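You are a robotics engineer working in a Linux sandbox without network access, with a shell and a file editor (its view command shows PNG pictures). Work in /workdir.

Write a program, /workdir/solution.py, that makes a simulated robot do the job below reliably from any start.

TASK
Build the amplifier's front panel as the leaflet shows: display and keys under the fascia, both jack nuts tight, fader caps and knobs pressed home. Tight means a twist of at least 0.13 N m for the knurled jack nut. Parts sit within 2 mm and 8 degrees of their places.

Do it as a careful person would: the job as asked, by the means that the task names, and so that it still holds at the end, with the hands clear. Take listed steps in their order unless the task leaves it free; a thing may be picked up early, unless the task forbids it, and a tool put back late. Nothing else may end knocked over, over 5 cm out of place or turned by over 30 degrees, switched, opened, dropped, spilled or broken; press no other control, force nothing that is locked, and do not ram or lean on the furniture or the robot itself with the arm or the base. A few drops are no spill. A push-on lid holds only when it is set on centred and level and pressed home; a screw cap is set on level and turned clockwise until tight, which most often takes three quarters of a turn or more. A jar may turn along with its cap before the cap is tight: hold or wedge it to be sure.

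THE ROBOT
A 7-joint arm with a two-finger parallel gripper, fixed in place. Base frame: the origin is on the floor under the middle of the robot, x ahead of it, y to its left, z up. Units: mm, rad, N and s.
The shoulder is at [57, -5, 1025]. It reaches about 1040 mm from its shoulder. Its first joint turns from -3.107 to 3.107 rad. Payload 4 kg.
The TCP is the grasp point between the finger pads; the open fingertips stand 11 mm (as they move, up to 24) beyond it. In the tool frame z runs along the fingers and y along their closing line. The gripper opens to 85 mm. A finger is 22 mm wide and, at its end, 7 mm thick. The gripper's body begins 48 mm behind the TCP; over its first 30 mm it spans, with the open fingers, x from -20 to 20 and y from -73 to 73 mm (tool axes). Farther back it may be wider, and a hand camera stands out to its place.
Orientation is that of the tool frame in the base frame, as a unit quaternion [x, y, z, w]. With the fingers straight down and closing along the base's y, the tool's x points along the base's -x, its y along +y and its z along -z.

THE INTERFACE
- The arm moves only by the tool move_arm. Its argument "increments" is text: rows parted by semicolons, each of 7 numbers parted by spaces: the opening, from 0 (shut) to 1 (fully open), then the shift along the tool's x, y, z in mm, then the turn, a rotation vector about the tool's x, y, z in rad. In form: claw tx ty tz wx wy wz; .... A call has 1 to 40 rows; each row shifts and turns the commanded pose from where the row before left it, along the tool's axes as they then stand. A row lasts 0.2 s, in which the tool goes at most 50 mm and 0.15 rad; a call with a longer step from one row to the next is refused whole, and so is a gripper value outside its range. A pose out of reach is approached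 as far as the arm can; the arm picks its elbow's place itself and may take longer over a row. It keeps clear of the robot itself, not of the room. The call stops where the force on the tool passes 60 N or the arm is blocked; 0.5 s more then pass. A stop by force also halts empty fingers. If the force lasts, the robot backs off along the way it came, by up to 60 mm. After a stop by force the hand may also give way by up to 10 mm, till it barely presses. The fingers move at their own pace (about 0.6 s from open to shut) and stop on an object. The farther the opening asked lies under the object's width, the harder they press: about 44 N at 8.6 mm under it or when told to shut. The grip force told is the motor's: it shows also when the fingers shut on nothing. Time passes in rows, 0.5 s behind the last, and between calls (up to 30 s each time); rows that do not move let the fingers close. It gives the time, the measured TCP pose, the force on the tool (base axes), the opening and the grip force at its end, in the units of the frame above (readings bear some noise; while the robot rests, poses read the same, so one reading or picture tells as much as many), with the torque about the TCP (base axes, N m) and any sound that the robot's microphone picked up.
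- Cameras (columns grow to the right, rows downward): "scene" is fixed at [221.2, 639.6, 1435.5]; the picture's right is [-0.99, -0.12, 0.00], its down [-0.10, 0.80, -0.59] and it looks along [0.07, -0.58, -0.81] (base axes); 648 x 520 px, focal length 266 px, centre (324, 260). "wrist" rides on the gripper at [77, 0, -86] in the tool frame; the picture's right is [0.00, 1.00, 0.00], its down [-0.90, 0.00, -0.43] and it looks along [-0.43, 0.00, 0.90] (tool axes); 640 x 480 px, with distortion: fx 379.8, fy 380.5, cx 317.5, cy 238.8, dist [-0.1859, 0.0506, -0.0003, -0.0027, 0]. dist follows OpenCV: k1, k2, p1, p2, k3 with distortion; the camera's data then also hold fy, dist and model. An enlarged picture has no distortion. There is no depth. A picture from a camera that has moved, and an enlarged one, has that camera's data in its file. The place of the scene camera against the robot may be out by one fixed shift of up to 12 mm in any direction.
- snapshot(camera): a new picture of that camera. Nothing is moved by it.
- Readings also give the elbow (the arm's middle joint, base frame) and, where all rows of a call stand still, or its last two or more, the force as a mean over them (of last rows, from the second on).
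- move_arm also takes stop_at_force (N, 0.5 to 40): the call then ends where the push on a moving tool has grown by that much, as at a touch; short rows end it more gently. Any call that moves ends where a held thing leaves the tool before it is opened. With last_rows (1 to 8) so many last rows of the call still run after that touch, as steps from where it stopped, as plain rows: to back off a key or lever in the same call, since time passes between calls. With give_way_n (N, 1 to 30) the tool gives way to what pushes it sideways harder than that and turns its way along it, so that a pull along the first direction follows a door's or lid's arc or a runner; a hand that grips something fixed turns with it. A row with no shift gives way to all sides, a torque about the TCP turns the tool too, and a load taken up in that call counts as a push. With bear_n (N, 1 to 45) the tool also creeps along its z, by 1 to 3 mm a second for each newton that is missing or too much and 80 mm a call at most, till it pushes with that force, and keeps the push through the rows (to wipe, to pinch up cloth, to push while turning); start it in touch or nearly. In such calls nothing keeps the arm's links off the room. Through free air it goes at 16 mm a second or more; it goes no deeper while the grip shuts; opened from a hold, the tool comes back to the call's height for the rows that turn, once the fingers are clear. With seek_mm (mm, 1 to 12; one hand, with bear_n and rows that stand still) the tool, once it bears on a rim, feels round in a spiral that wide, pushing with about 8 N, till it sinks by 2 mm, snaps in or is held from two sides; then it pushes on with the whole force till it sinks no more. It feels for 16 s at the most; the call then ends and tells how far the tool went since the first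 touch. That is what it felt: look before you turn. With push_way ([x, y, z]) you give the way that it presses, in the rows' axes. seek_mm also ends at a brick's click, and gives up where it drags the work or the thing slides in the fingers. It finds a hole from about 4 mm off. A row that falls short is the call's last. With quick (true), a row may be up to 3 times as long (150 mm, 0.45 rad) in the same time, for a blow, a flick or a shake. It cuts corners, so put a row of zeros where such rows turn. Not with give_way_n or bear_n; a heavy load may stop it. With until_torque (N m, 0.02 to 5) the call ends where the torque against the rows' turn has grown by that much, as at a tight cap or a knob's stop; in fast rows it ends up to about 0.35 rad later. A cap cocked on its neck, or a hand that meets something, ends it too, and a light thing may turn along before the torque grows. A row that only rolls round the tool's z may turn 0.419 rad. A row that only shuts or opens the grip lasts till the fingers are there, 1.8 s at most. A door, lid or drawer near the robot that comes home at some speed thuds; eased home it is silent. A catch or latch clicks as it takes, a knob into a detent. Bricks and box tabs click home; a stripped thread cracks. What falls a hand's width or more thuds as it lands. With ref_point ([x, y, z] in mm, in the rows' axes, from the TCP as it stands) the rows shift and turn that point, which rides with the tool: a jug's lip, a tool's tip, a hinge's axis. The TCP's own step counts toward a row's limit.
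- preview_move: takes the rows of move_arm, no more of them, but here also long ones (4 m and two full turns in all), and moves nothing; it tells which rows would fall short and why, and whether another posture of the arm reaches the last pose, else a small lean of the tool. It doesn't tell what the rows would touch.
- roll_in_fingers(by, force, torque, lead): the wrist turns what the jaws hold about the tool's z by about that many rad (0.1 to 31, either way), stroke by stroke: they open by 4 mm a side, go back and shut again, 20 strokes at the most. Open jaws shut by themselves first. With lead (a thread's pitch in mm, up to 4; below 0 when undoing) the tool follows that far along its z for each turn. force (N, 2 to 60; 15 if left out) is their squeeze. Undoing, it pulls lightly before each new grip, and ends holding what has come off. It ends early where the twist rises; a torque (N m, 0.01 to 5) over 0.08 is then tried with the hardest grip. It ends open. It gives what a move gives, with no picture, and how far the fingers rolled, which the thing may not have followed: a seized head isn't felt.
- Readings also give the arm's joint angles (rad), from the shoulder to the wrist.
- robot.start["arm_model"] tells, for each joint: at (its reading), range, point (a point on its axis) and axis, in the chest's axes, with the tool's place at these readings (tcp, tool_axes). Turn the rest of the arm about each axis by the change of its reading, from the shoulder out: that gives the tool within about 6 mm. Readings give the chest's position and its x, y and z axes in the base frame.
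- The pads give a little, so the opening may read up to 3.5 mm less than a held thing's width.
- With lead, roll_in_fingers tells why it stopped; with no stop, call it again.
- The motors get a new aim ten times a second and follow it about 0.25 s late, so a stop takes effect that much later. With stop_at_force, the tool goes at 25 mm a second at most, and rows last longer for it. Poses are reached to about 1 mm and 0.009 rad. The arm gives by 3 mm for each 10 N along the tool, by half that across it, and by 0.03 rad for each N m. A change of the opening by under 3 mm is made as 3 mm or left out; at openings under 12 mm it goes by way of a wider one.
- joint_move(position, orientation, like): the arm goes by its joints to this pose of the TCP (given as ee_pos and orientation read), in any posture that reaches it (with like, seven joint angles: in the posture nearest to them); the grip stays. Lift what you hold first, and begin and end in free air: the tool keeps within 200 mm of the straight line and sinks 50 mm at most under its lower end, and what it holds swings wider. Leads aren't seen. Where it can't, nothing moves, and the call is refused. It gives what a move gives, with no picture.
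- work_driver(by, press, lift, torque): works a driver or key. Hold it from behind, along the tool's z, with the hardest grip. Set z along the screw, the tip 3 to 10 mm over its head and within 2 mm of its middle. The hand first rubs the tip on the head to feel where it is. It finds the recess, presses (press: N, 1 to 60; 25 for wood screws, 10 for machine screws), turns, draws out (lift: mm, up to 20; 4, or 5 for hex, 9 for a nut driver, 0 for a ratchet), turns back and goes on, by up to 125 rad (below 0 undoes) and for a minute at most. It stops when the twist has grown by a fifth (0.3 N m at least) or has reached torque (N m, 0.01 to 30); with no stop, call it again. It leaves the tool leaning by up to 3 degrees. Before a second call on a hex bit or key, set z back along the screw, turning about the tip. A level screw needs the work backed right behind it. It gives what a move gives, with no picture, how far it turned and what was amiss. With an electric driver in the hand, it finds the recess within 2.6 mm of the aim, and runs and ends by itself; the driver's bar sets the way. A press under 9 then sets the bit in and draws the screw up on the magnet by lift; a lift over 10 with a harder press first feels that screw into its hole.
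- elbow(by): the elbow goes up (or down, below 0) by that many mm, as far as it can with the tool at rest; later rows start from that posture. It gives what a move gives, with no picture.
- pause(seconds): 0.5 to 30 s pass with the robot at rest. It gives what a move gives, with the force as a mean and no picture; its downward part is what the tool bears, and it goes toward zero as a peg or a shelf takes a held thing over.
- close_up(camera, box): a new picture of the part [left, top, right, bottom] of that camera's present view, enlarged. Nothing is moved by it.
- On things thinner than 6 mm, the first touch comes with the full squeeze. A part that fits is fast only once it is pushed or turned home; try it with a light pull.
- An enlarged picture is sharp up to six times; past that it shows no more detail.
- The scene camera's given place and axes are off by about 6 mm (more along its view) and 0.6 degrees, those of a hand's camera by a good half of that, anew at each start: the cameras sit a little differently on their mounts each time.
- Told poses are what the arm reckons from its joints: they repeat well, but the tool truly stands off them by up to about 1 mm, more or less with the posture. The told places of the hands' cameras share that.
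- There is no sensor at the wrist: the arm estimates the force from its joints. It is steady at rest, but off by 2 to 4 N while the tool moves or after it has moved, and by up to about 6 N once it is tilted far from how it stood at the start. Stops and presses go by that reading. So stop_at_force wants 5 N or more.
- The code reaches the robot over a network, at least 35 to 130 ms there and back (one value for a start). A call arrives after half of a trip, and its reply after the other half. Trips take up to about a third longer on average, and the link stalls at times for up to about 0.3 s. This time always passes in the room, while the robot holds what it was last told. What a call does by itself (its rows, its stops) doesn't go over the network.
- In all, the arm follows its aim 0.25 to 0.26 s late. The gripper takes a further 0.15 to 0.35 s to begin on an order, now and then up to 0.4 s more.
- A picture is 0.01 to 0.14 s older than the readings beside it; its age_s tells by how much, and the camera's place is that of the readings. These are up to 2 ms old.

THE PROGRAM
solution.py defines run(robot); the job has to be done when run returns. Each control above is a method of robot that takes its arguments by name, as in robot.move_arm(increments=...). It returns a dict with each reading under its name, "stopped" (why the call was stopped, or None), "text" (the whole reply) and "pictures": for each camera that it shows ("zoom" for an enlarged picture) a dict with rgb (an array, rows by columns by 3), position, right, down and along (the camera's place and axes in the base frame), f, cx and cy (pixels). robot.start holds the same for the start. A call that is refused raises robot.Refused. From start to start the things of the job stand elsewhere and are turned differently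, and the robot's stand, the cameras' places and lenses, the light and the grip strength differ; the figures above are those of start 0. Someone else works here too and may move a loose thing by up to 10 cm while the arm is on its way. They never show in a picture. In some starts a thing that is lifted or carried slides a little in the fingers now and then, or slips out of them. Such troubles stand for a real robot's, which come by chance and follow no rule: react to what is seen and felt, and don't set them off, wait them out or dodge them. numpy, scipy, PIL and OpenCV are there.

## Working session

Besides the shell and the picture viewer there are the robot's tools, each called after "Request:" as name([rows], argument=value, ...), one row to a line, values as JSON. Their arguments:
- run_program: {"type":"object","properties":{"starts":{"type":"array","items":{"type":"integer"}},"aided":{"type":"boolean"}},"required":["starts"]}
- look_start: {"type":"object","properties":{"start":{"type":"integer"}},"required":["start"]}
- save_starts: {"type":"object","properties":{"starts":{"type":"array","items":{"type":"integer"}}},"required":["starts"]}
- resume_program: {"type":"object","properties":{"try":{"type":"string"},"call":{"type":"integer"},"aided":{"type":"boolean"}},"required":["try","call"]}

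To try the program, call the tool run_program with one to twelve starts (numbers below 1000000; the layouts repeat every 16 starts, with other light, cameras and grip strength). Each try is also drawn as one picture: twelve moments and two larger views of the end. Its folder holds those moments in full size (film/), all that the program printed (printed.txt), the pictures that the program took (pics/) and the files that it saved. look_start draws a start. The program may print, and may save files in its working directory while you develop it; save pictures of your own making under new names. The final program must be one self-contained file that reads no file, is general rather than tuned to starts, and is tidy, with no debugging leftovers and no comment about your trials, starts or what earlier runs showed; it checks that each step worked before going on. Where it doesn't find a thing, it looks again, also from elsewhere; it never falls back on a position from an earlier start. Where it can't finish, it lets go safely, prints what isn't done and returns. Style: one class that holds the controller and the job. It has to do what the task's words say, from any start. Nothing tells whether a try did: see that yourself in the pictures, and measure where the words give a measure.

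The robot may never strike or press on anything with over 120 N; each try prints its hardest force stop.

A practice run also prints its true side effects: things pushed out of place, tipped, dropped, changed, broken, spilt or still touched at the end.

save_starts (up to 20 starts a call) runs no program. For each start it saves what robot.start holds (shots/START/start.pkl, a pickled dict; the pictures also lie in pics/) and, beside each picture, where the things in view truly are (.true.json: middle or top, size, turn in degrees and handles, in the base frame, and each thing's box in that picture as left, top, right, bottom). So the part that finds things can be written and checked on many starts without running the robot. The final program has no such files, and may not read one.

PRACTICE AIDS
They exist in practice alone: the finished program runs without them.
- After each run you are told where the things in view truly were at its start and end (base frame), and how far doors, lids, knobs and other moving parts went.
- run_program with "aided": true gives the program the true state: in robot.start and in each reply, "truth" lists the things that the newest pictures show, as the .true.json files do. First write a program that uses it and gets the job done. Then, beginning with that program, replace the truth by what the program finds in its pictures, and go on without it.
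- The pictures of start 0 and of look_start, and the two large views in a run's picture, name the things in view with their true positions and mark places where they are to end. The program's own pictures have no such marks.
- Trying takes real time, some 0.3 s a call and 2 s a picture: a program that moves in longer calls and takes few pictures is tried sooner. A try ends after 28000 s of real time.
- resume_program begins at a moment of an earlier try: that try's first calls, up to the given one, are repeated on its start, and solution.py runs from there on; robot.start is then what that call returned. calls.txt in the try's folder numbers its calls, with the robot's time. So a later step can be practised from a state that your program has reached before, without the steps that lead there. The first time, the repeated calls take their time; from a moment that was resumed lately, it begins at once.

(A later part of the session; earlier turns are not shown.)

```bash
cd /workdir; ls; ls dev; wc -l dev/p*_*.py; ls runs | tail -30
```

```text
bak
dev
pics
runs
shots
solution.py
start0
P_board.pkl
P_fascia.pkl
base.py
brief.py
data5.pkl
ds
e1.py
e2.py
e3.py
e4.py
e5.py
ed.py
final.py
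final_v0.py
fit0.py
g1.py
g2.py
g3.py
harvest.py
lib.py
mk.sh
mkstate.py
mont.py
old_p3.txt
p1_geometry.py
p2_parts.py
p3_vision.py
p3b_find.py
p3c_room.py
p4_arm.py
p5_job.py
parts0.pkl
parts5.pkl
recal.py
ref.pkl
res.py
sh2.py
show.py
state.txt
sv
t1.py
t10.py
t11.py
t12.py
t13.py
t14.py
t15.py
t16.py
t17.py
t18.py
t19.py
t2.py
t20.py
t21.py
t22.py
t23.py
t24.py
t25.py
t26.py
t27.py
t28.py
t29.py
t3.py
t30.py
t31.py
t32.py
t4.py
t40.py
t41.py
t42.py
t43.py
t44.py
t5.py
t6.py
t7.py
t8.py
t9.py
vis0.py
x1.py
x2.py
x3.py
x4.py
x5.py
x6.py
xa.py
xd.py
xe.py
xf.py
xh.py
xr.py
  177 dev/p1_geometry.py
  106 dev/p2_parts.py
  256 dev/p3_vision.py
  318 dev/p3b_find.py
   90 dev/p3c_room.py
  235 dev/p4_arm.py
  615 dev/p5_job.py
 1797 total
028_start1049
028_start1051
028_start1059
028_start1061
028_start52
028_start57
029_start1008
029_start1009
029_start1010
029_start1011
029_start1012
029_start1013
029_start1014
029_start1015
029_start1016
029_start1020
029_start1034
029_start1049
030_start1104
030_start1105
030_start1106
030_start1107
030_start1108
030_start1110
030_start1112
030_start1114
030_start1116
030_start1117
030_start1118
030_start1119
```

```bash
cd /workdir; cat dev/p5_job.py
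```

```text
    # ------------------------------------------------------------ finding the parts

    def covers(self):
        """The hulls of the big things on the bench."""
        hulls = moved(prism(oblong(0, 0, 340, 108), 0, 40).hulls + prism(oblong(-243, -218, 94, 40), 0, 11).hulls, self.panel)
        if self.fascia is not None:
            hulls += moved(prism(oblong(0, 0, 326, 94), 0, 8).hulls + FASCIA.hulls, self.fascia)
        return hulls + self.mounted_hulls(self.panel)

    def mounted_hulls(self, panel):
        return [hull for kind, seat in self.mounted for hull in moved(kind.shape.hulls, panel @ seat)]

    def take_stock(self, view, thorough=False):
        """Bring the list of loose parts up to date with a wide view."""
        plan = plan_of(view, self.panel, self.covers())
        seen = things_in(view, plan, thorough)
        self.loose = seen + [thing for thing in self.loose if not appearance(thing.kind, thing.pose, plan).whole
                             and not any(overlap(thing, other) for other in seen)]
        return plan

    def survey(self, effort=0):
        """Look over the whole bench, with each effort from elsewhere; gives the views."""
        self.claw = 1.0
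        views = []
        for x, y in ((0, 60), (0, -60), (260, -20), (260, -225), (0, -245), (-260, -225), (-260, -20)):
            self.travel(self.viewpoint(carry(self.panel, (x, y, 0)), 300 - 15 * effort,
                                       -PI / 2 + 0.25 * (0, 0, 1, -1)[effort], 0.55 if y > 0 else (0.15, 0.3)[effort % 2]))
            views.append(self.look())
            keep("survey", views[-1])  #D
        if not self.covered:
            found = fascia_in(views, rough_fascia(views, self.panel))
            note("fascia %.2f" % found.support, self.show(found.pose))  #D
            self.fascia = found.pose if found.support > 0.55 else None
        if not self.mounted:
            self.display = rough_display(views, self.panel)
        for view in views:
            self.take_stock(view, effort > 0)
            view.cache.clear()
        note("stock", self.stock())  #D
        return views

    def inspect(self, guess):
        """Look closely at a guessed part and at its neighbours; gives the parts that are truly there."""
        point = middle_of(guess)
        self.claw = 1.0
        self.travel(self.viewpoint(point, 215, rise=0.0))
        view = self.look()
        keep("wide", view)  #D
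        plan = self.take_stock(view)
        guesses = [guess] + [thing for thing in self.loose if np.linalg.norm(middle_of(thing) - point) < 50]
        things = []
        for index, guess in enumerate(guesses):
            if not any(overlap(guess, thing) for thing in things):
                self.loose = [thing for thing in self.loose if not overlap(guess, thing)]
                view = self.look(middle_of(guess), 75)
                thing = identify(guess, view, plan)
                keep("close", view, **(dict(kind=thing.kind.name, pose=thing.pose) if thing else {}))  #D
                if thing and not any(overlap(thing, other) for other in things):
                    things.append(thing)
        self.loose += things
        return things

    def find_small(self, kind, colour):
        """Inspect the likeliest places for a part, until it is found."""
        tried = []
        for _ in range(5):
            guesses = [thing for thing in self.loose if not any(overlap(thing, other) for other in tried)
                       and thing.colour == colour]
            if not guesses:
                break
            tried.append(max(guesses, key=lambda thing: thing.merit + (thing.kind is kind)))
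            for thing in self.inspect(tried[-1]):
                if thing.kind is kind and thing.colour == colour:
                    return thing if lean(thing.pose) < 0.3 else self.find_fallen(kind, colour, thing.pose)
        return None

    def views_of(self, point, width, angles=((-PI / 2, -0.1, 0.35), (-PI / 2, -0.1, -0.35), (-PI / 2, 0.65, 0))):
        """Close views of a point from several sides."""
        self.claw = 1.0
        views = []
        for yaw, pitch, roll in angles:
            self.travel(self.viewpoint(point, 230, yaw, pitch, roll))
            views.append(self.look(point, width))
        return views

    def find_display(self, guess):
        """Measure the display near a guess, looking from the front at one whose print does not show."""
        middle = carry(guess, DISPLAY.middle * UP)
        views = self.views_of(middle, 140)
        found = display_in(views, guess)
        for _ in range(2):
            face = found.pose[:3, 2] @ self.panel[:3, :3]
            if found.support < 0.3 or face[2] < -0.5 or lettering(found.pose, views) > 0.1:
                break
            fronts = [(math.atan2(-face[1], -face[0]) + aside, -0.2, 0) for aside in span(0.6, 0.3)]
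            views += self.views_of(middle, 140, [min(fronts, key=lambda a: self.strain(self.viewpoint(middle, 230, *a)))])
            found = display_in(views, guess)
        note("display %.2f" % found.support, self.show(found.pose))  #D
        for view in views: keep("display", view, kind="display", pose=found.pose, guess=guess)  #D
        thing = Record(kind=DISPLAY, colour="black", pose=found.pose, merit=lettering(found.pose, views))
        return thing if found.support > 0.45 else None

    def find_fallen(self, kind, colour, guess):
        """Measure a small part that may lie anyhow, and on anything, near a guess."""
        views = self.views_of(carry(guess, kind.middle * UP), 110)
        blockers = moved((COVERED_BOARD if self.covered else BOARD).hulls, self.panel) + self.mounted_hulls(self.panel)
        found = tumbled_in(views, kind, guess, blockers)
        thing = Record(kind=kind, colour=colour, pose=found.pose, merit=found.support)
        looks = appearance(kind, found.pose, plan_of(self.look(), self.panel, []))
        mounted = any(overlap(thing, Record(kind=other, pose=self.panel @ seat)) for other, seat in self.mounted)
        note("tumbled %.2f" % found.support, looks.colour, mounted, self.show(found.pose), "lean %.2f" % lean(found.pose))  #D
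        for view in views: keep("tumbled", view, kind=kind.name, pose=found.pose, guess=guess)  #D
        return thing if found.support > 0.48 and looks.colour == colour and not mounted else None

    def find_moved(self, kind, colour, views):
        """Look for a part wherever a survey differs from the earlier one."""
        top = RAIL_TOP + PLATE if self.covered else SWITCH_TOP
        for guess in newcomers(kind, colour, self.earlier, views, top, self.mounted_hulls(np.eye(4))):
            thing = self.find_display(guess) if kind is DISPLAY else self.find_fallen(kind, colour, guess)
            if thing:
                return thing
        return None

    def find_listed(self, kind, colour):
        return self.find_display(self.display) if kind is DISPLAY else self.find_small(kind, colour)

    def find(self, kind, colour):
        """Find a part where it was last seen or, if it is not there or has fallen, anywhere on the bench."""
        thing = None if self.fallen else self.find_listed(kind, colour)
        for effort in range(4):
            thing = thing or self.find_moved(kind, colour, self.survey(effort)) or self.find_listed(kind, colour)
        if not thing:
            raise RuntimeError(f"no {colour} {kind.name} was found")
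        return thing

    def panel_in(self, view, blockers=()):
        """Measure the panel frame anew in a view: the job board creeps, and the arm's errors vary by place."""
        shape, blockers = COVERED_BOARD if self.covered else BOARD, self.mounted_hulls(self.panel) + list(blockers)
        rough = search(shape, [self.panel], grid(6, 0.5), [view], 0.5, 300).pose
        near, far = [fit(shape, pose, [view], (1.5, 1.5, 0.5, 0.003, 0.003, 0.005), (2, 1.5, 1, 0.7), blockers)
                     for pose in (self.panel, rough)]
        found = far if far.support > near.support + 0.1 else near
        note("  panel %.2f" % found.support, found.count, six_of(inverse(self.panel) @ found.pose) * S)  #D
        keep("panel", view, **{"covered" if self.covered else "board": found.pose})  #D
        if found.support < 0.48:
            return self.panel
        self.panel = shift(*found.pose[:2, 3], self.panel[2, 3]) @ turn(z=heading(found.pose))
        self.fascia = self.panel @ FASCIA_SEAT if self.covered else self.fascia
        return found.pose

    # ------------------------------------------------------------ taking and setting down

    def room(self, apart=None, fascia=True):
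        """The heights of everything on the bench, but for a part that is to be taken."""
        bodies = [(thing.kind.shape, thing.pose) for thing in self.loose if apart is None or not overlap(thing, apart)]
        bodies += [(kind.shape, self.panel @ seat) for kind, seat in self.mounted]
        if fascia and self.fascia is not None:
            bodies.append((FASCIA, self.fascia))
        return height_map(self.panel, bodies, middle_of(apart) if apart else self.panel[:3, 3])

    def awkwardness(self, room, tool, openings):
        """The cost of a pose of the hand; infinite if it is out of reach or touches something."""
        strain = self.strain(tool) if abs(tool[2, 1]) < 0.4 else np.inf
        return strain if strain == np.inf else strain + 2 * abs(tool[2, 1]) + crowding(room, tool, openings)

    def cheapest(self, room, poses, grasp, gap):
        """The least cost of a grasp at any of a thing's poses, and that pose."""
        costs = [self.awkwardness(room, pose @ grasp.tool, (grasp.width, grasp.width + gap)) for pose in poses]
        return min(costs), poses[int(np.argmin(costs))]

    def plan(self, room, starts, goals, grasps):
        """The best grasp that takes a thing from one of the starts to one of the goals, if any."""
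        grasps = list(grasps)
        fingers = np.array([grasp.tool[:3, 2] for grasp in grasps]).reshape(-1, 3)
        first, last = [np.arccos((-fingers @ np.array(poses)[:, 2, :3].T).max(1).clip(-1, 1)) for poses in (starts, goals)]
        bounds = first + 2 * last + [grasp.cost for grasp in grasps]
        best = Record(cost=np.inf)
        for index in np.argsort(bounds):
            if bounds[index] > min(best.cost, 5):
                break
            grasp = grasps[index]
            taking, start = self.cheapest(room, starts, grasp, TAKE_GAP)
            if taking < np.inf:
                leaving, goal = self.cheapest(room, goals, grasp, RELEASE_GAP)
                if grasp.cost + taking + 2 * leaving < best.cost:
                    best = Record(cost=grasp.cost + taking + 2 * leaving, grasp=grasp, start=start, goal=goal)
        return best if best.cost < np.inf else None

    @property
    def holding(self):
        return self.load is not None and self.reading["width"] > 0.6 * self.load.width

    def grip(self, tool, grasp):
        """Go down to a pose and shut the fingers; true if they hold something of the right width."""
        self.settle(shift(z=22) @ tool)
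        if not self.move(tool, stride=4, stop_at_force=10):
            return False
        self.set_opening(0)
        drift = six_of(inverse(tool) @ self.tool) * [1, 0, 1, 0, 1, 0]
        note("  grip", self.reading["width"], drift * S, self.reading["force"])  #D
        if abs(self.reading["width"] - grasp.width) > 2.5:
            self.set_opening(grasp.width + TAKE_GAP)
            return False
        self.load = Record(kind=None, width=grasp.width, held=inverse(grasp.tool @ motion(drift)))
        return True

    def take(self, thing, plan):
        """Take a part, if it still lies where it was seen."""
        grasp = plan.grasp
        self.claw = min(1.0, (grasp.width + TAKE_GAP) / FULL_OPENING)
        self.travel(shift(z=32) @ plan.start @ grasp.tool)
        view = self.look(middle_of(thing), 2 * max(thing.kind.size) + 20)
        found = refit(thing, view, 1.0)
        change = found.pose @ inverse(thing.pose)
        note("  take %.2f" % found.support, carry(change, middle_of(thing)) - middle_of(thing))  #D
        keep("take", view, kind=thing.kind.name, pose=found.pose)  #D
        if found.support < 0.4 or not self.grip(change @ plan.start @ grasp.tool, grasp):
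            return False
        self.loose = [other for other in self.loose if not overlap(thing, other)]
        self.load.kind, self.load.colour, self.fallen = thing.kind, thing.colour, False
        self.move(shift(z=25) @ self.aim, stride=12)
        return self.holding

    def bring(self, goal):
        """Carry the held part to a pose and see how it sits in the hand; true if it is still there."""
        kind = self.load.kind
        tool = goal @ inverse(self.load.held)
        if np.linalg.norm((tool - self.aim)[:2, 3]) < 10:
            self.move(tool)
        else:
            self.travel(tool)
        if self.holding:
            middle = carry(self.tool @ self.load.held, kind.middle * UP)
            held = held_in(self.look(middle, max(kind.size) + 38, self.reading["width"]), kind, self.load.held)
            self.load.held = self.load.held if held is None else held
        return self.holding

    def push(self, line, limit, floor):
        """Lower the tool toward a pose, giving way sideways, until a snap, a force or a height over the pose."""
        trace = []  #D
        while True:
            force = np.array(self.reading["force"]) - self.unloaded
            miss = (line - self.tool)[:3, 3]
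            trace.append("%.1f,%.1f,%.1f F%.0f,%.0f,%.0f" % (*-miss @ self.panel[:3, :3], *force @ self.panel[:3, :3]) + "!" * self.snapped)  #D
            if self.snapped or force[2] > limit or -miss[2] < floor or (line - self.aim)[2, 3] > limit + 10:
                break
            if force[2] < 5:
                step = shift(*0.6 * miss[:2], -2)
            else:
                step = shift(*(force - force.clip(-2, 2))[:2] / 3, -min(4, 1.5 + (limit - force[2]) / 2))
            if not self.follow(self.path(self.aim, step @ self.aim, 2)):
                break
        note("  push", " | ".join(trace))  #D
        return (self.tool - line)[2, 3]

    def ease(self):
        """Take the push off what the hand rests on."""
        self.follow(self.path(self.aim, self.tool, 8))

    def release(self):
        self.ease()
        self.set_opening(self.reading["width"] + RELEASE_GAP)
        self.load = None
        self.move(shift(z=32) @ self.aim, stride=10)

    def hover(self, pose):
        """Come to rest at a pose, ready to push from there."""
        self.settle(pose)
        self.unloaded = np.array(self.reading["force"])
        self.snapped = False

    def set_down(self, goal):
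        """Put the held part on the bench, at a pose."""
        load = self.load
        if self.bring(shift(z=25) @ goal):
            self.hover(shift(z=3) @ goal @ inverse(load.held))
            self.push(goal @ inverse(load.held), 4, -1.5)
            self.release()
< truncated lines 280-329 >
...[goal for rest in [UPRIGHT] + load.kind.rests for goal in self.bench_poses(room, load.kind, rest)]
            self.set_down(min(goals, key=lambda goal: self.awkwardness(
                room, goal @ inverse(load.held), (load.width, load.width + RELEASE_GAP))))
        self.fallen |= self.load is not None
        self.load = None

    # ------------------------------------------------------------ putting the parts on

    def insert(self, seat):
        """Lower the held part on to its peg, feeling round for it; gives the tool's pose with the part home."""
        kind = self.load.kind
        top, entry = kind.peg - kind.seat, kind.entry - kind.seat
        ring = [(1.2 * math.cos(angle), 1.2 * math.sin(angle)) for angle in np.arange(6) * PI / 3]
        for offsets, leeway in (([(0, 0)], 0), ([(0, 0)] + ring, 0), (np.multiply([(0, 0)] + ring, 1.9), 0.8)):
            if not self.bring(shift(z=top + 16) @ self.panel @ seat):
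                return None
            view = self.look(carry(self.panel @ seat, top * UP), 220, self.reading["width"])
            panel = self.panel_in(view, moved(kind.shape.hulls, view.tool @ self.load.held))
            for offset in offsets:
                line = shift(*offset) @ panel @ seat @ inverse(self.load.held)
                self.hover(shift(z=top + 2.5) @ line)
                if not self.holding:
                    return None
                height = self.push(line, 20 if kind is DISPLAY else 9, entry - 2)
                rubs = self.reading["force"][2] - self.unloaded[2] > 4
                if height < entry + leeway and (rubs or kind is not DISPLAY):
                    return line
                self.ease()
        return None

    def press(self, kind, seat):
        """Press on a part with the shut fingertips until it snaps."""
        top = self.panel @ seat @ shift(z=kind.size[2])
        room = self.room()
        poses = [self.leaned_into_reach(top @ pointing_down(yaw) @ shift(z=-tip_reach(0)), top[:3, 3])
                 for yaw in np.arange(0, 2 * PI, PI / 4)]
        line = min(poses, key=lambda pose: self.awkwardness(room, shift(z=3) @ pose, (0,)))
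        self.set_opening(0)
        self.travel(shift(z=16) @ line)
        self.hover(shift(z=9) @ line)
        touches = self.push(line, 32, -3) > -3
        for sink in (0.0, 1.5):
            if touches and not self.snapped:
                self.follow([shift(z=-sink * row) @ self.aim for row in range(10)], bear_n=HARDEST_PRESS,
                            push_way=(-self.aim[2, :3]).tolist())
                note("  hard", self.reading["force"], self.snapped)  #D
        self.ease()
        self.move(shift(z=30) @ self.aim)

    def height_over(self, kind, seat):
        """How high over its seat a part is seen, or None if it is not at its place."""
        self.claw = 1.0
        point = carry(self.panel @ seat, kind.middle * UP)
        self.travel(self.viewpoint(point, 190, pitch=-0.15, rise=0.0))
        view = self.look(point, 130)
        pose = self.panel_in(view, moved(kind.shape.hulls, self.panel @ seat)) @ seat
        rough = search(kind.shape, [pose], np.outer(np.arange(-1, 7, 0.4), UP), [view], 0.5).pose
        found = fit(kind.shape, rough, [view], (0.3, 0.3, 1, 0.01, 0.01, 0.02), (1, 0.7, 0.5), self.mounted_hulls(self.panel))
        note("  check %.2f" % found.support, six_of(inverse(pose) @ found.pose) * S)  #D
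        keep("check", view, kind=kind.name, pose=found.pose)  #D
        self.fallen = found.support < 0.3
        return None if self.fallen else (found.pose - pose)[2, 3]

    def put_on(self, kind, colour, seat):
        """Fetch a part and set it on its peg; gives the tool's pose with the part home."""
        short = shift(z=3.5 if kind is DISPLAY else 0)
        for _ in range(12):
            goals = alike(kind, self.panel @ seat @ short)
            thing = self.find(kind, colour)
            plan = self.plan(self.room(thing), alike(kind, thing.pose), goals, grasps_of(kind))
            self.tell(plan)  #D
            if plan is None or thing.merit < 0.1:
                self.turn_over(thing, goals)
            elif self.take(thing, plan):
                line = self.insert(inverse(self.panel) @ plan.goal @ inverse(short))
                if line is not None:
                    return line
            self.put_away()
        raise RuntimeError(f"the {kind.name} would not go on")

    def install(self, kind, colour, place):
        """Put on a part that snaps home; one that lies on its seat after two hard presses is home too."""
        seat, height, presses = shift(*place, kind.seat), None, 0
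        for _ in range(7):
            if height is None:
                line = self.put_on(kind, colour, seat)
                if self.load.width < 40:
                    self.push(line, 18 if kind is VOLUME else 30, -1.5)
                self.release()
                presses = 0
            else:
                self.press(kind, seat)
                presses += 1
            height = self.height_over(kind, seat)
            if height is not None and (self.snapped and height < 3.5 or presses > 1 and height < 1.5):
                self.mounted.append((kind, seat))
                return
        raise RuntimeError(f"the {kind.name} did not snap home")

    # ------------------------------------------------------------ the nuts

    def stroke_over(self, axis):
        """The longest clockwise swing round a nut that arm and room allow: its first pose and its angle."""
        room, best = self.room(), Record(merit=0.0)
        for pitch in span(0.3, 0.03):
            poses = [shift(*axis, self.panel[2, 3] + NUT.seat + 7) @ pointing_down(yaw, pitch) @ shift(z=-NUT_GRIP)
                     for yaw in np.arange(2 * PI, -PI, -0.12)]
            costs = np.array([self.awkwardness(room, pose, (18, 18 + RELEASE_GAP)) for pose in poses])
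            for count in range(6, 21):
                for first in range(len(poses) - count):
                    merit = count / (1 + costs[first:first + count].mean() + 4 * abs(pitch))
                    if merit > best.merit:
                        best = Record(merit=merit, first=poses[first], angle=0.12 * (count - 1))
        if not best.merit:
            raise RuntimeError("the hand has no room to turn the nut")
        note("  stroke %.2f" % best.angle, "lean %.2f" % lean(best.first @ DOWN), "roll %.2f" % self.posture(best.first)[6])  #D
        return best.first, best.angle

    def turn_nut(self, first, angle, press=0.0):
        """Open, swing back to the first pose, grip the nut and turn it."""
        def swing(pose, by):
            step = 0.33 if lean(first @ DOWN) + lean(pose @ DOWN) < 1e-6 else 0.14
            return spun(pose, np.linspace(0, by, 1 + math.ceil(abs(by) / step)), NUT_GRIP * UP)

        self.claw = NUT_OPENING / FULL_OPENING
        self.follow(swing(self.aim, six_of(first @ inverse(self.aim))[5]) + [first])
        note("  lag", six_of(inverse(first) @ self.tool) * S, end="")  #D
        if not self.arrived():
            self.settle(first)
        forth = [first] + swing(shift(z=-press) @ first, -angle)
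        self.follow([first] + forth, [self.claw] + [0.0] * len(forth))
        note("  turn %.2f" % angle, "w", self.reading["width"], self.reading["finger_force"], self.reading["force"], self.reading["clock"], "twist %.2f" % self.reading["torque"][2])  #D

    def bears_twist(self, first):
        """Whether the nut withstands a slow turn with more than the twist asked for."""
        self.turn_nut(first, 0.0)
        turned = self.follow(spun(first, -0.1 * np.arange(1, 7), NUT_GRIP * UP), until_torque=TIGHT_TWIST + TWIST_DOUBT)
        note("  tight", (self.reading["stopped"] or "no")[:17].replace("stopped in row ", ""))  #D
        return not turned

    def tighten(self, axis, height):
        """Screw down the nut that stands so high on a jack; true once it bears the twist asked for."""
        first, angle = self.stroke_over(axis)
        self.set_opening(18 + TAKE_GAP)
        self.travel(shift(z=22) @ first)
        self.set_opening(NUT_OPENING)
        self.settle(shift(z=14) @ first)
        tight = False
        if self.move(shift(z=height) @ first, stride=4, stop_at_force=10):
            for turns in np.arange(0, height + 3, angle / (2 * PI)):
                self.turn_nut(shift(z=max(0.0, height - 1.2 - turns)) @ first, angle, 1.5 * (turns < 1.3))
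                tight = turns > height + 0.7 and self.bears_twist(first) and self.bears_twist(first)
                if tight or self.reading["width"] < 14:
                    break
            self.spy()  #D
            # The wrist springs back from a stop, so the last strokes run on until the pads slip.
            for _ in range(3 * tight):
                self.turn_nut(first, angle)
            self.spy()  #D
        self.set_opening(NUT_OPENING)
        self.move(shift(z=35) @ self.aim, stride=10)
        return tight

    def install_nut(self, place):
        seat, height = shift(*place, NUT.seat), None
        for _ in range(4):
            if height is None:
                self.put_on(NUT, "brass", seat)
                axis, height = carry(self.tool @ self.load.held, 4 * UP)[:2], 5.2
                self.release()
            tight = self.tighten(axis, max(height, 1.0))
            height = self.height_over(NUT, seat)
            if tight and height is not None and height < 2:
                self.mounted.append((NUT, seat))
                return
        raise RuntimeError("the nut did not come tight")

    # ------------------------------------------------------------ the fascia

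    def fascia_near(self, pose, view, slack):
        found = fit(FASCIA, pose, [view], slack, (5, 4, 3, 2, 1.5, 1, 0.7), frame=view.tool)
        note("  fascia %.2f" % found.support, found.count, six_of(inverse(pose) @ found.pose) * S)  #D
        keep("fascia", view, fascia=found.pose)  #D
        return found.pose if found.support > 0.55 else None

    def carry_fascia(self, *poses):
        """Move the held fascia through poses and see how it sits in the hand; true if it is still there."""
        self.move(*[pose @ inverse(self.load.held) for pose in poses], stride=15, swing=0.08)
        if self.holding:
            view = self.look(opening=self.reading["width"])
            pose = self.fascia_near(view.tool @ self.load.held, view, (3, 1, 3, 0.02, 0.04, 0.02))
            self.load.held = self.load.held if pose is None else inverse(view.tool) @ pose
        return self.holding

    def lay_fascia(self):
        """One try at taking the fascia by a handle and lowering it over the controls."""
        plan = self.plan(self.room(fascia=False), [self.fascia], [self.panel @ FASCIA_SEAT], fascia_grasps())
        self.tell(plan)  #D
        if plan is None:
            raise RuntimeError("the fascia lies where the hand cannot take it")
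        tool = plan.grasp.tool
        self.claw = (8 + 2 * TAKE_GAP) / FULL_OPENING
        self.travel(shift(z=45) @ plan.goal @ tool)
        seat = self.panel_in(self.look()) @ FASCIA_SEAT
        self.travel(shift(z=50) @ self.fascia @ tool)
        start = self.fascia_near(self.fascia, self.look(), (2, 2, 1, 0.005, 0.005, 0.005))
        if start is None or not self.grip(start @ tool, plan.grasp):
            return
        level = seat[2, 3] + 45
        lifted = shift(z=level - start[2, 3]) @ start
        yaw = self.yaw_between(lifted @ tool, seat @ tool)
        turned = [shift(*lifted[:3, 3]) @ turn(z=heading(lifted) + yaw * share) for share in np.linspace(0, 1, 13)]
        if not (self.carry_fascia(lifted) and self.carry_fascia(*turned, shift(z=45) @ seat)):
            return
        for _ in range(4):
            if not self.carry_fascia(shift(z=27) @ seat):
                return
            line = seat @ inverse(self.load.held)
            self.hover(shift(z=23) @ line)
            if self.push(line, 7, -2) < 2:
                break
            self.ease()
        self.release()

    def fascia_seated(self):
        self.claw = 1.0
        views = []
        for x, pitch in ((-90, -0.15), (90, 0.45)):
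            self.travel(self.viewpoint(carry(self.panel, (x, 0, RAIL_TOP)), 190, pitch=pitch))
            views.append(self.look())
        seat = self.panel @ FASCIA_SEAT
        found = fit(FASCIA, seat, views, (2, 2, 4, 0.05, 0.03, 0.01), (5, 4, 3, 2, 1.5, 1, 0.7), self.mounted_hulls(self.panel))
        note("  seated %.2f" % found.support, six_of(inverse(seat) @ found.pose) * S)  #D
        for view in views: keep("seated", view, fascia=found.pose)  #D
        corners = np.c_[oblong(0, 0, 320, 88), np.zeros(4)]
        return found.support > 0.6 and np.abs(carry(found.pose, corners) - carry(seat, corners)).max() < 2.5

    def install_fascia(self):
        for effort in range(5):
            if effort:
                self.survey(effort - 1)
            if self.fascia is not None:
                self.lay_fascia()
                self.load = None
                if self.fascia_seated():
                    self.fascia, self.covered = self.panel @ FASCIA_SEAT, True
                    self.earlier = self.survey()
                    return
        raise RuntimeError("the fascia would not go on")

    # ------------------------------------------------------------ the job

    def steps(self):
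        """The steps of the leaflet, in order."""
        step = functools.partial
        return ([("display", step(self.install, DISPLAY, "black", DISPLAY_PLACE))]
                + [(f"{colour} key", step(self.install, KEY, colour, place)) for colour, place in KEY_PLACES.items()]
                + [("fascia", self.install_fascia)]
                + [(f"nut {n}", step(self.install_nut, place)) for n, place in enumerate(JACK_PLACES, 1)]
                + [(f"fader cap {n}", step(self.install, FADER, "black", place)) for n, place in enumerate(FADER_PLACES, 1)]
                + [(f"{colour} tone knob", step(self.install, TONE, colour, place)) for colour, place in TONE_PLACES.items()]
                + [("volume knob", step(self.install, VOLUME, "silver", VOLUME_PLACE))])

    def withdraw(self):
        if self.panel is not None:
            self.put_away()
            self.travel(self.viewpoint(carry(self.panel, (0, -20, 0)), 330))

    def build(self):
        left = self.steps()
        try:
            if self.panel is None:  #D
                self.prepare()  #D
            left = left[self.skip:]  #D
            #F self.find_panel()
            #F self.calibrate()
            #F self.earlier = self.survey()
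            while left:
                self.checkpoint(left)  #D
                left[0][1]()
                del left[0]
        except (RuntimeError, self.robot.Refused) as trouble:
            print(f"Stopped: {trouble}. Not done: {', '.join(name for name, _ in left)}.")
        else:
            print("The front panel is built.")
        with contextlib.suppress(self.robot.Refused):
            self.withdraw()
```

```bash
cd /workdir; sed -n 276,335p dev/p5_job.py; cat dev/p3c_room.py; cat dev/p2_parts.py
```

```text
        if self.bring(shift(z=25) @ goal):
            self.hover(shift(z=3) @ goal @ inverse(load.held))
            self.push(goal @ inverse(load.held), 4, -1.5)
            self.release()
            self.remember(load.kind, load.colour, goal)

    def remember(self, kind, colour, pose):
        if kind is DISPLAY:
            self.display = shift(*carry(pose, kind.middle * UP) - kind.middle * UP) @ turn(z=heading(pose))
        else:
            self.loose.append(Record(kind=kind, colour=colour, pose=pose, merit=1.0))

    def bench_poses(self, room, kind, rest):
        """Poses in which a part may be put down on the job board."""
        ways = [resting(kind, rest)]
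        if rest[0] % PI:
            ways = [way for way in alike(kind, ways[0]) if abs(way[2, 0] * way[2, 1]) < 0.01]
        return [self.panel @ shift(*spot) @ turn(z=yaw) @ way for spot in free_spots(room, max(22, kind.size[0] / 2))
                for yaw in np.arange(0, 2 * PI, PI / 6) for way in ways]

    def stopovers(self, room, thing, goals, grasps):
        """Ever wider choices of where to lay a part down: ready for a goal, on its side, or as it lies."""
        kind = thing.kind
        fitting = [grasp for grasp in grasps if self.cheapest(room, goals, grasp, RELEASE_GAP)[0] < 1.5]
        upright = [(0.68, 0, 0), (-0.68, 0, 0)] if kind is DISPLAY else [UPRIGHT]
        onward = [[self.plan(room, [pose], goals, fitting) for pose in self.bench_poses(room, kind, rest)] for rest in upright]
        for limit in (2.5, 3.5, 6):
            yield [[plan.start for plan in plans if plan and plan.cost < limit] for plans in onward]
        yield [self.bench_poses(room, kind, rest) for rest in kind.rests if rest != ON_HEAD]
        yield [self.bench_poses(room, kind, ON_HEAD)]

    def turn_over(self, thing, goals):
        """Lay a part down again, nearer to the way in which it goes on."""
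        room, starts = self.room(thing), alike(thing.kind, thing.pose)
        grasps = list(grasps_of(thing.kind))
        taking = [grasp for grasp in grasps if self.cheapest(room, starts, grasp, TAKE_GAP)[0] < np.inf]
        for choices in self.stopovers(room, thing, goals, grasps):
            plans = [self.plan(room, starts, poses, taking) for poses in choices if poses]
            if any(plans):
                plan = min(filter(None, plans), key=lambda plan: plan.cost)
                self.tell(plan)  #D
                if self.take(thing, plan):
                    self.set_down(plan.goal)
                return
        raise RuntimeError(f"the {thing.kind.name} lies where the hand cannot take it")

    def put_away(self):
        """Put whatever the hand still holds on the bench, and mind if it has lost it."""
        if self.holding and not self.load.kind:
            self.move(shift(z=-100) @ self.aim, stride=4, stop_at_force=8)
            self.release()
        elif self.holding:
            room, load = self.room(), self.load
            goals = [goal for rest in [UPRIGHT] + load.kind.rests for goal in self.bench_poses(room, load.kind, rest)]
            self.set_down(min(goals, key=lambda goal: self.awkwardness(
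                room, goal @ inverse(load.held), (load.width, load.width + RELEASE_GAP))))
        self.fallen |= self.load is not None
        self.load = None

    # ------------------------------------------------------------ putting the parts on


# ---------------------------------------------------------------- room for the hand

@functools.lru_cache(None)
def hand_points(opening):
    """Points on the outside of the fingers, the gripper, its camera and the wrist, in the tool frame."""
    def block(xs, ys, zs, pitch):
        axes = [np.linspace(low, high, 1 + math.ceil(abs(high - low) / pitch)) for low, high in (xs, ys, zs)]
        return np.array(list(itertools.product(*axes)))

    tip, half = tip_reach(opening), opening / 2
    blocks = [block((-40, 40), (-48, 48), (-300, -70), 40), block((40, 102), (-48, 48), (-125, -68), 16)]
    for side in (-1, 1):
        blocks += [block((-8, 8), (side * half, side * (half + 6.5)), (tip, tip), 2.5),
                   block((-11, 11), (side * half, side * (half + 6.5)), (tip - 2.5, tip - 2.5), 2.5),
                   block((-8, 8), (side * (half + 7), side * (half + 11)), (tip - 6, tip - 6), 2.5),
                   block((-8, 8), (side * (half + 13), side * (half + 13)), (tip - 30, tip - 10), 3),
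                   block((-15, 15), (side * (half + 5), side * (half + 19)), (tip - 33, tip - 33), 4),
                   block((-20, 20), (side * half, side * (half + 33)), (-70, tip - 43), 8)]
    return np.vstack(blocks)


def height_map(panel, bodies, free):
    """The heights over the panel frame, on a 1 mm grid, of the bench and of (shape, pose) bodies on it.

    free is a point that is known to lie in front of the leaflet.
    """
    room = Record(origin=np.array([-620, -520]), frame=inverse(panel))
    x, y = np.meshgrid(np.arange(1240) + room.origin[0], np.arange(840) + room.origin[1])
    free_x, free_y, _ = carry(room.frame, free)
    behind = y - np.maximum(LEAFLET_FOOT, free_y + 7 - 0.3 * abs(x - free_x))
    heights = np.where(y < BENCH_EDGE - 10, -200, np.where(abs(x) > 420, 40, BENCH_TOP))
    heights = np.where((behind > 0) & (x > LEAFLET_LEFT), BENCH_TOP + 3 * behind, heights).astype(np.float32)
    bodies = [(JOB_BOARD, panel), (FOAM, panel), (BOARD, panel), *bodies]
    blocks = [carry(room.frame @ pose, corners) for shape, pose in bodies for corners in shape.corners]
    for corners in sorted(blocks, key=lambda corners: corners[:, 2].max()):
        outline = cv2.convexHull(np.rint(corners[:, :2] - room.origin).astype(np.int32))
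        cv2.fillConvexPoly(heights, outline, float(corners[:, 2].max()))
    room.grown = {margin: cv2.dilate(heights, cv2.getStructuringElement(cv2.MORPH_ELLIPSE, (2 * margin + 1,) * 2))
                  for margin in (1, 3, 6)}
    return room


def crowding(room, pose, openings):
    """How close the hand comes to things at a pose; infinite if it would touch."""
    points = carry(room.frame @ pose, np.vstack([hand_points(opening) for opening in openings]))
    column, row = np.rint(points[:, :2] - room.origin).astype(int).clip(0, (1239, 839)).T
    gaps = [(points[:, 2] - heights[row, column]).min() for heights in room.grown.values()]
    return np.inf if gaps[0] < 1.0 else 0.5 * (gaps[1] < 1.0) + 0.1 * (gaps[2] < 1.0) + 0.2 * max(0.0, 2.5 - gaps[0])


def alike(kind, pose):
    """All the poses in which the part looks the same."""
    return [pose @ turn(z=angle) for angle in np.arange(0, 2 * PI - 0.01, kind.symmetry or PI / 12)]


def grasps_of(kind):
    """The ways to take a part, as poses of the tool in the part's frame: by its sides, or a small one by its ends."""
    closings = [(kind.size[1], turn()), (kind.size[0], turn(z=PI / 2)), (kind.size[1], turn(z=PI)),
                (kind.size[0], turn(z=-PI / 2))][:max(1, round(kind.symmetry / (PI / 2)))]
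    if kind is not DISPLAY:
        closings += [(kind.size[2], turn(x=side * PI / 2)) for side in (-1, 1)]
    for width, closing in closings:
        for pitch, y in itertools.product(np.radians(range(-180, 180, 5)), span(5, 5) if width > 40 else [0]):
            axes = closing @ pointing_down(0, pitch)
            pinch = shift(0, y, kind.middle - (kind.pinch - kind.middle) * axes[2, 2]) @ axes
            for aside, depth in itertools.product(span(9, 3), (4, 2, 0)):
                yield Record(tool=pinch @ shift(aside, 0, depth - tip_reach(width)), width=width,
                             cost=0.02 * (4 - depth) ** 2 + 0.1 * (abs(aside) + abs(y)) + 0.005 * width + lean(closing))


def fascia_grasps():
    """The ways to take the fascia: by a post and the bar of a handle."""
    for x, y, yaw, pitch in itertools.product((-HANDLE_X, HANDLE_X), (-26, 26), (-PI / 2, PI / 2), span(0.3, 0.05)):
        tool = shift(x, y, 9) @ pointing_down(yaw, pitch) @ shift(z=-tip_reach(8))
        yield Record(tool=tool, width=8, cost=0.2 * (y * yaw < 0))


def free_spots(room, radius):
    """The places on the job board that lie farthest from everything else."""
    bare = (np.abs(room.grown[1]) < 0.5).astype(np.uint8)
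    bare[-room.origin[1] - 70:] = 0
    clearance = cv2.distanceTransform(bare, cv2.DIST_L2, 5)
    spots = []
    while len(spots) < 7 and clearance.max() > radius:
        row, column = np.unravel_index(clearance.argmax(), clearance.shape)
        spots.append(room.origin + (column, row))
        cv2.circle(clearance, (int(column), int(row)), 55, 0, -1)
    return spots
# ---------------------------------------------------------------- the product

FRONT_ROW, BACK_ROW, FADER_ROW = -22.0, 22.0, 20.0
KEY_PLACES = {"blue": (-82, FRONT_ROW), "green": (-56, FRONT_ROW), "yellow": (-30, FRONT_ROW),
              "white": (-4, FRONT_ROW), "red": (-124, BACK_ROW)}
TONE_PLACES = {"blue": (26, FRONT_ROW), "green": (56, FRONT_ROW), "red": (86, FRONT_ROW)}
VOLUME_PLACE = (112, 19)
JACK_PLACES = ((-116, FRONT_ROW), (116, FRONT_ROW))
FADER_PLACES = ((-25, 26), (-1, 18), (23, 13), (47, 20), (71, 28))
DISPLAY_PLACE = (-74, BACK_ROW)
SWITCH_TOP, RAIL_TOP, STEM_TOP, SOCKET_TOP, JACK_TOP, LEVER_TOP, SHAFT_TOP = 26.3, 35.8, 35.9, 33.6, 47.2, 49.9, 55.0
PLATE, HANDLE_X, HANDLE_Y, HANDLE_TOP = 3.0, 150.0, 32.0, 35.0


def board_shape():
    bodies = [prism(oblong(0, 0, 336, 104), 0, 8, 16, "top"),
              prism(oblong(0, 0, 300, 84), 8, 21, show="none"),
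              prism(oblong(*DISPLAY_PLACE, 60, 12), 21, SOCKET_TOP, show="none")]
    for side in (-1, 1):
        bodies.append(prism(oblong(side * 150.5, 0, 9, 84), 8, RAIL_TOP, 8, "top"))
    for x, y in FADER_PLACES:
        bodies += [prism(oblong(x, FADER_ROW, 8.7, 39.8), 21, 31.8, 5, "top", -1),
                   prism(oblong(x, y, 1.8, 4.8), 31.8, LEVER_TOP, show="none")]
    for place in KEY_PLACES.values():
        bodies += [prism(oblong(*place, 13, 13), 21, SWITCH_TOP, 5, "top"),
                   prism(oblong(*place, 3.9, 3.9), SWITCH_TOP, STEM_TOP, 2, "top", -1)]
    for place in (*TONE_PLACES.values(), VOLUME_PLACE):
        bodies += [prism(disc(*place, 15.2, 16), 21, 35.6, show="top", sign=-1),
                   prism(disc(*place, 6), 35.6, SHAFT_TOP - 1, show="none"),
                   mark(disc(*place, 4.15, 8), SHAFT_TOP, -1)]
    for place in JACK_PLACES:
        bodies += [prism(oblong(*place, 15.9, 15.9), 21, RAIL_TOP, 5, "top"),
                   prism(disc(*place, 9.4), RAIL_TOP, JACK_TOP - 0.5, show="none"),
                   mark(disc(*place, 5.8), JACK_TOP, 1)]
    return joined(*bodies)


def fascia_shape():
    holes = [oblong(*place, 15.6, 15.6) for place in KEY_PLACES.values()]
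    holes += [oblong(x, FADER_ROW, 4.05, 33.8) for x, _ in FADER_PLACES]
    holes += [disc(*place, 7.4) for place in (*TONE_PLACES.values(), VOLUME_PLACE)]
    holes += [disc(*place, 10.8) for place in JACK_PLACES] + [oblong(*DISPLAY_PLACE, 68.1, 24.6)]
    bodies = [prism(oblong(0, 0, 320, 88), 0, PLATE, 5, "top")] + [mark(h, PLATE, 0, 4) for h in holes]
    for side in (-1, 1):
        x = side * HANDLE_X
        bodies += [prism(oblong(x, 0, 9, 73), HANDLE_TOP - 9, HANDLE_TOP, show="none")]
        bodies += [prism(disc(x, y, 9), PLATE, HANDLE_TOP, show="none") for y in (-HANDLE_Y, HANDLE_Y)]
    return joined(*bodies)


BOARD, FASCIA = board_shape(), fascia_shape()
FASCIA_SEAT = shift(z=RAIL_TOP)
COVERED_BOARD = joined(BOARD, placed(FASCIA, FASCIA_SEAT), prism(oblong(0, 0, 320, 88), 8, RAIL_TOP + PLATE, show="none"))
JOB_BOARD = prism(oblong(0, -95, 716, 336), -9, 0, show="none")
FOAM = prism(oblong(-243, -218, 90, 36), 0, 10, show="none")
BENCH_TOP, BENCH_EDGE, LEAFLET_LEFT, LEAFLET_FOOT = -9.0, -302.0, -185.0, 87.0
BENCH_HEIGHT = 750.0

# Log ratios to the job board's blue: red over green, blue over green, and brightness.
COLOURS = {"red": (1.0, -0.18, -0.35), "green": (-0.4, -0.55, -0.4), "blue": (-0.15, 0.33, -0.25),
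           "yellow": (0.35, -0.95, 0.05), "brass": (0.3, -0.6, -0.15), "white": (0.2, -0.2, 0.35),
           "silver": (0.2, -0.22, 0.2), "black": (0.12, -0.14, -0.5), "bare": (0, 0, 0)}


def underside(outline):
    return mark(outline[::-1], 0, -1, 1.5, -UP)


# Each kind of loose part stands on z = 0 of its own frame. It is held between its middle and pinch;
# symmetry is the turn about z that leaves it the same (0: any); rests are the turns that lay it on
# its other faces. In the panel frame, it meets what takes it at the height peg, has surely
# entered it under the height entry, and is home at seat.
UPRIGHT, ON_SIDE, ON_END, ON_HEAD = (0, 0, 0), (PI / 2, 0, 0), (0, PI / 2, 0), (PI, 0, 0)
KEY = Record(
    name="key cap", size=(14, 14, 18), middle=9, pinch=12.5, symmetry=PI / 2, rests=[(1.66, 0, 0), ON_HEAD],
    peg=STEM_TOP, entry=32.6, seat=28.8, colours=list(KEY_PLACES),
    shape=joined(prism(oblong(0, 0, 17.2, 17.2), 0, 1.3, 2, "outline"),
                 prism(oblong(0, 0, 13.9, 13.9), 1.3, 6.9, 2, "top"),
                 prism(oblong(0, 0, 13, 13), 6.9, 18, 2), underside(oblong(0, 0, 5, 5))))
NUT = Record(
    name="jack nut", size=(18, 18, 9), middle=4.5, pinch=4.5, symmetry=0, rests=[ON_SIDE, ON_HEAD],
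    peg=JACK_TOP, entry=45.8, seat=RAIL_TOP + PLATE, colours=["brass"],
    shape=joined(prism(disc(0, 0, 17.4), 0, 9.2), mark(disc(0, 0, 10.65, 24), 9.2, 1),
                 underside(disc(0, 0, 10.65, 24))))
FADER = Record(
    name="fader cap", size=(12, 16, 14), middle=7, pinch=8.5, symmetry=PI, rests=[ON_SIDE, ON_END, ON_HEAD],
    peg=LEVER_TOP, entry=46, seat=39.9, colours=["black"],
    shape=joined(prism(oblong(0, 0, 11.9, 16), 0, 9.55, 2), prism(oblong(0, 0, 11.1, 15.25), 9.55, 14.1, 2, "outline"),
                 mark(oblong(0, 0, 11, 1.5), 14.29, -1, 1.5)))
TONE = Record(
    name="tone knob", size=(18, 18, 19), middle=9.5, pinch=10.5, symmetry=0, rests=[ON_SIDE, ON_HEAD],
    peg=SHAFT_TOP, entry=50, seat=40.0, colours=list(TONE_PLACES),
    shape=joined(prism(disc(0, 0, 18.1), 0, 15.3, show="outline"), prism(disc(0, 0, 18.8), 15.3, 16.3, show="top"),
                 prism(disc(0, 0, 15.1), 16.3, 19, show="top"), underside(disc(0, 0, 8))))
VOLUME = Record(
    name="volume knob", size=(32, 32, 20), middle=10, pinch=11, symmetry=0, rests=[ON_SIDE, ON_HEAD],
    peg=SHAFT_TOP, entry=50, seat=40.0, colours=["silver"],
    shape=joined(prism(disc(0, 0, 31.6), 0.45, 19.65), prism(disc(0, 0, 28), 0, 20, show="none"),
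                 underside(disc(0, 0, 8))))
DISPLAY_BODY = prism(oblong(0, 0, 66, 22), 9, 17, radius=1.0)
DISPLAY = Record(
    name="display", size=(66, 22, 17), middle=12.85, pinch=11, symmetry=2 * PI, rests=[(1.53, 0, 0), (-1.53, 0, 0)],
    peg=SOCKET_TOP, entry=31.4, seat=24.9, colours=["black"],
    shape=joined(DISPLAY_BODY, mark(oblong(0, 0, 60, 18), 17.3, 1),
                 *[prism(disc(x, 0, 2), 0, 9, show="outline") for x in (-25, 25)]))
SMALL_KINDS = (KEY, NUT, FADER, TONE, VOLUME)
```

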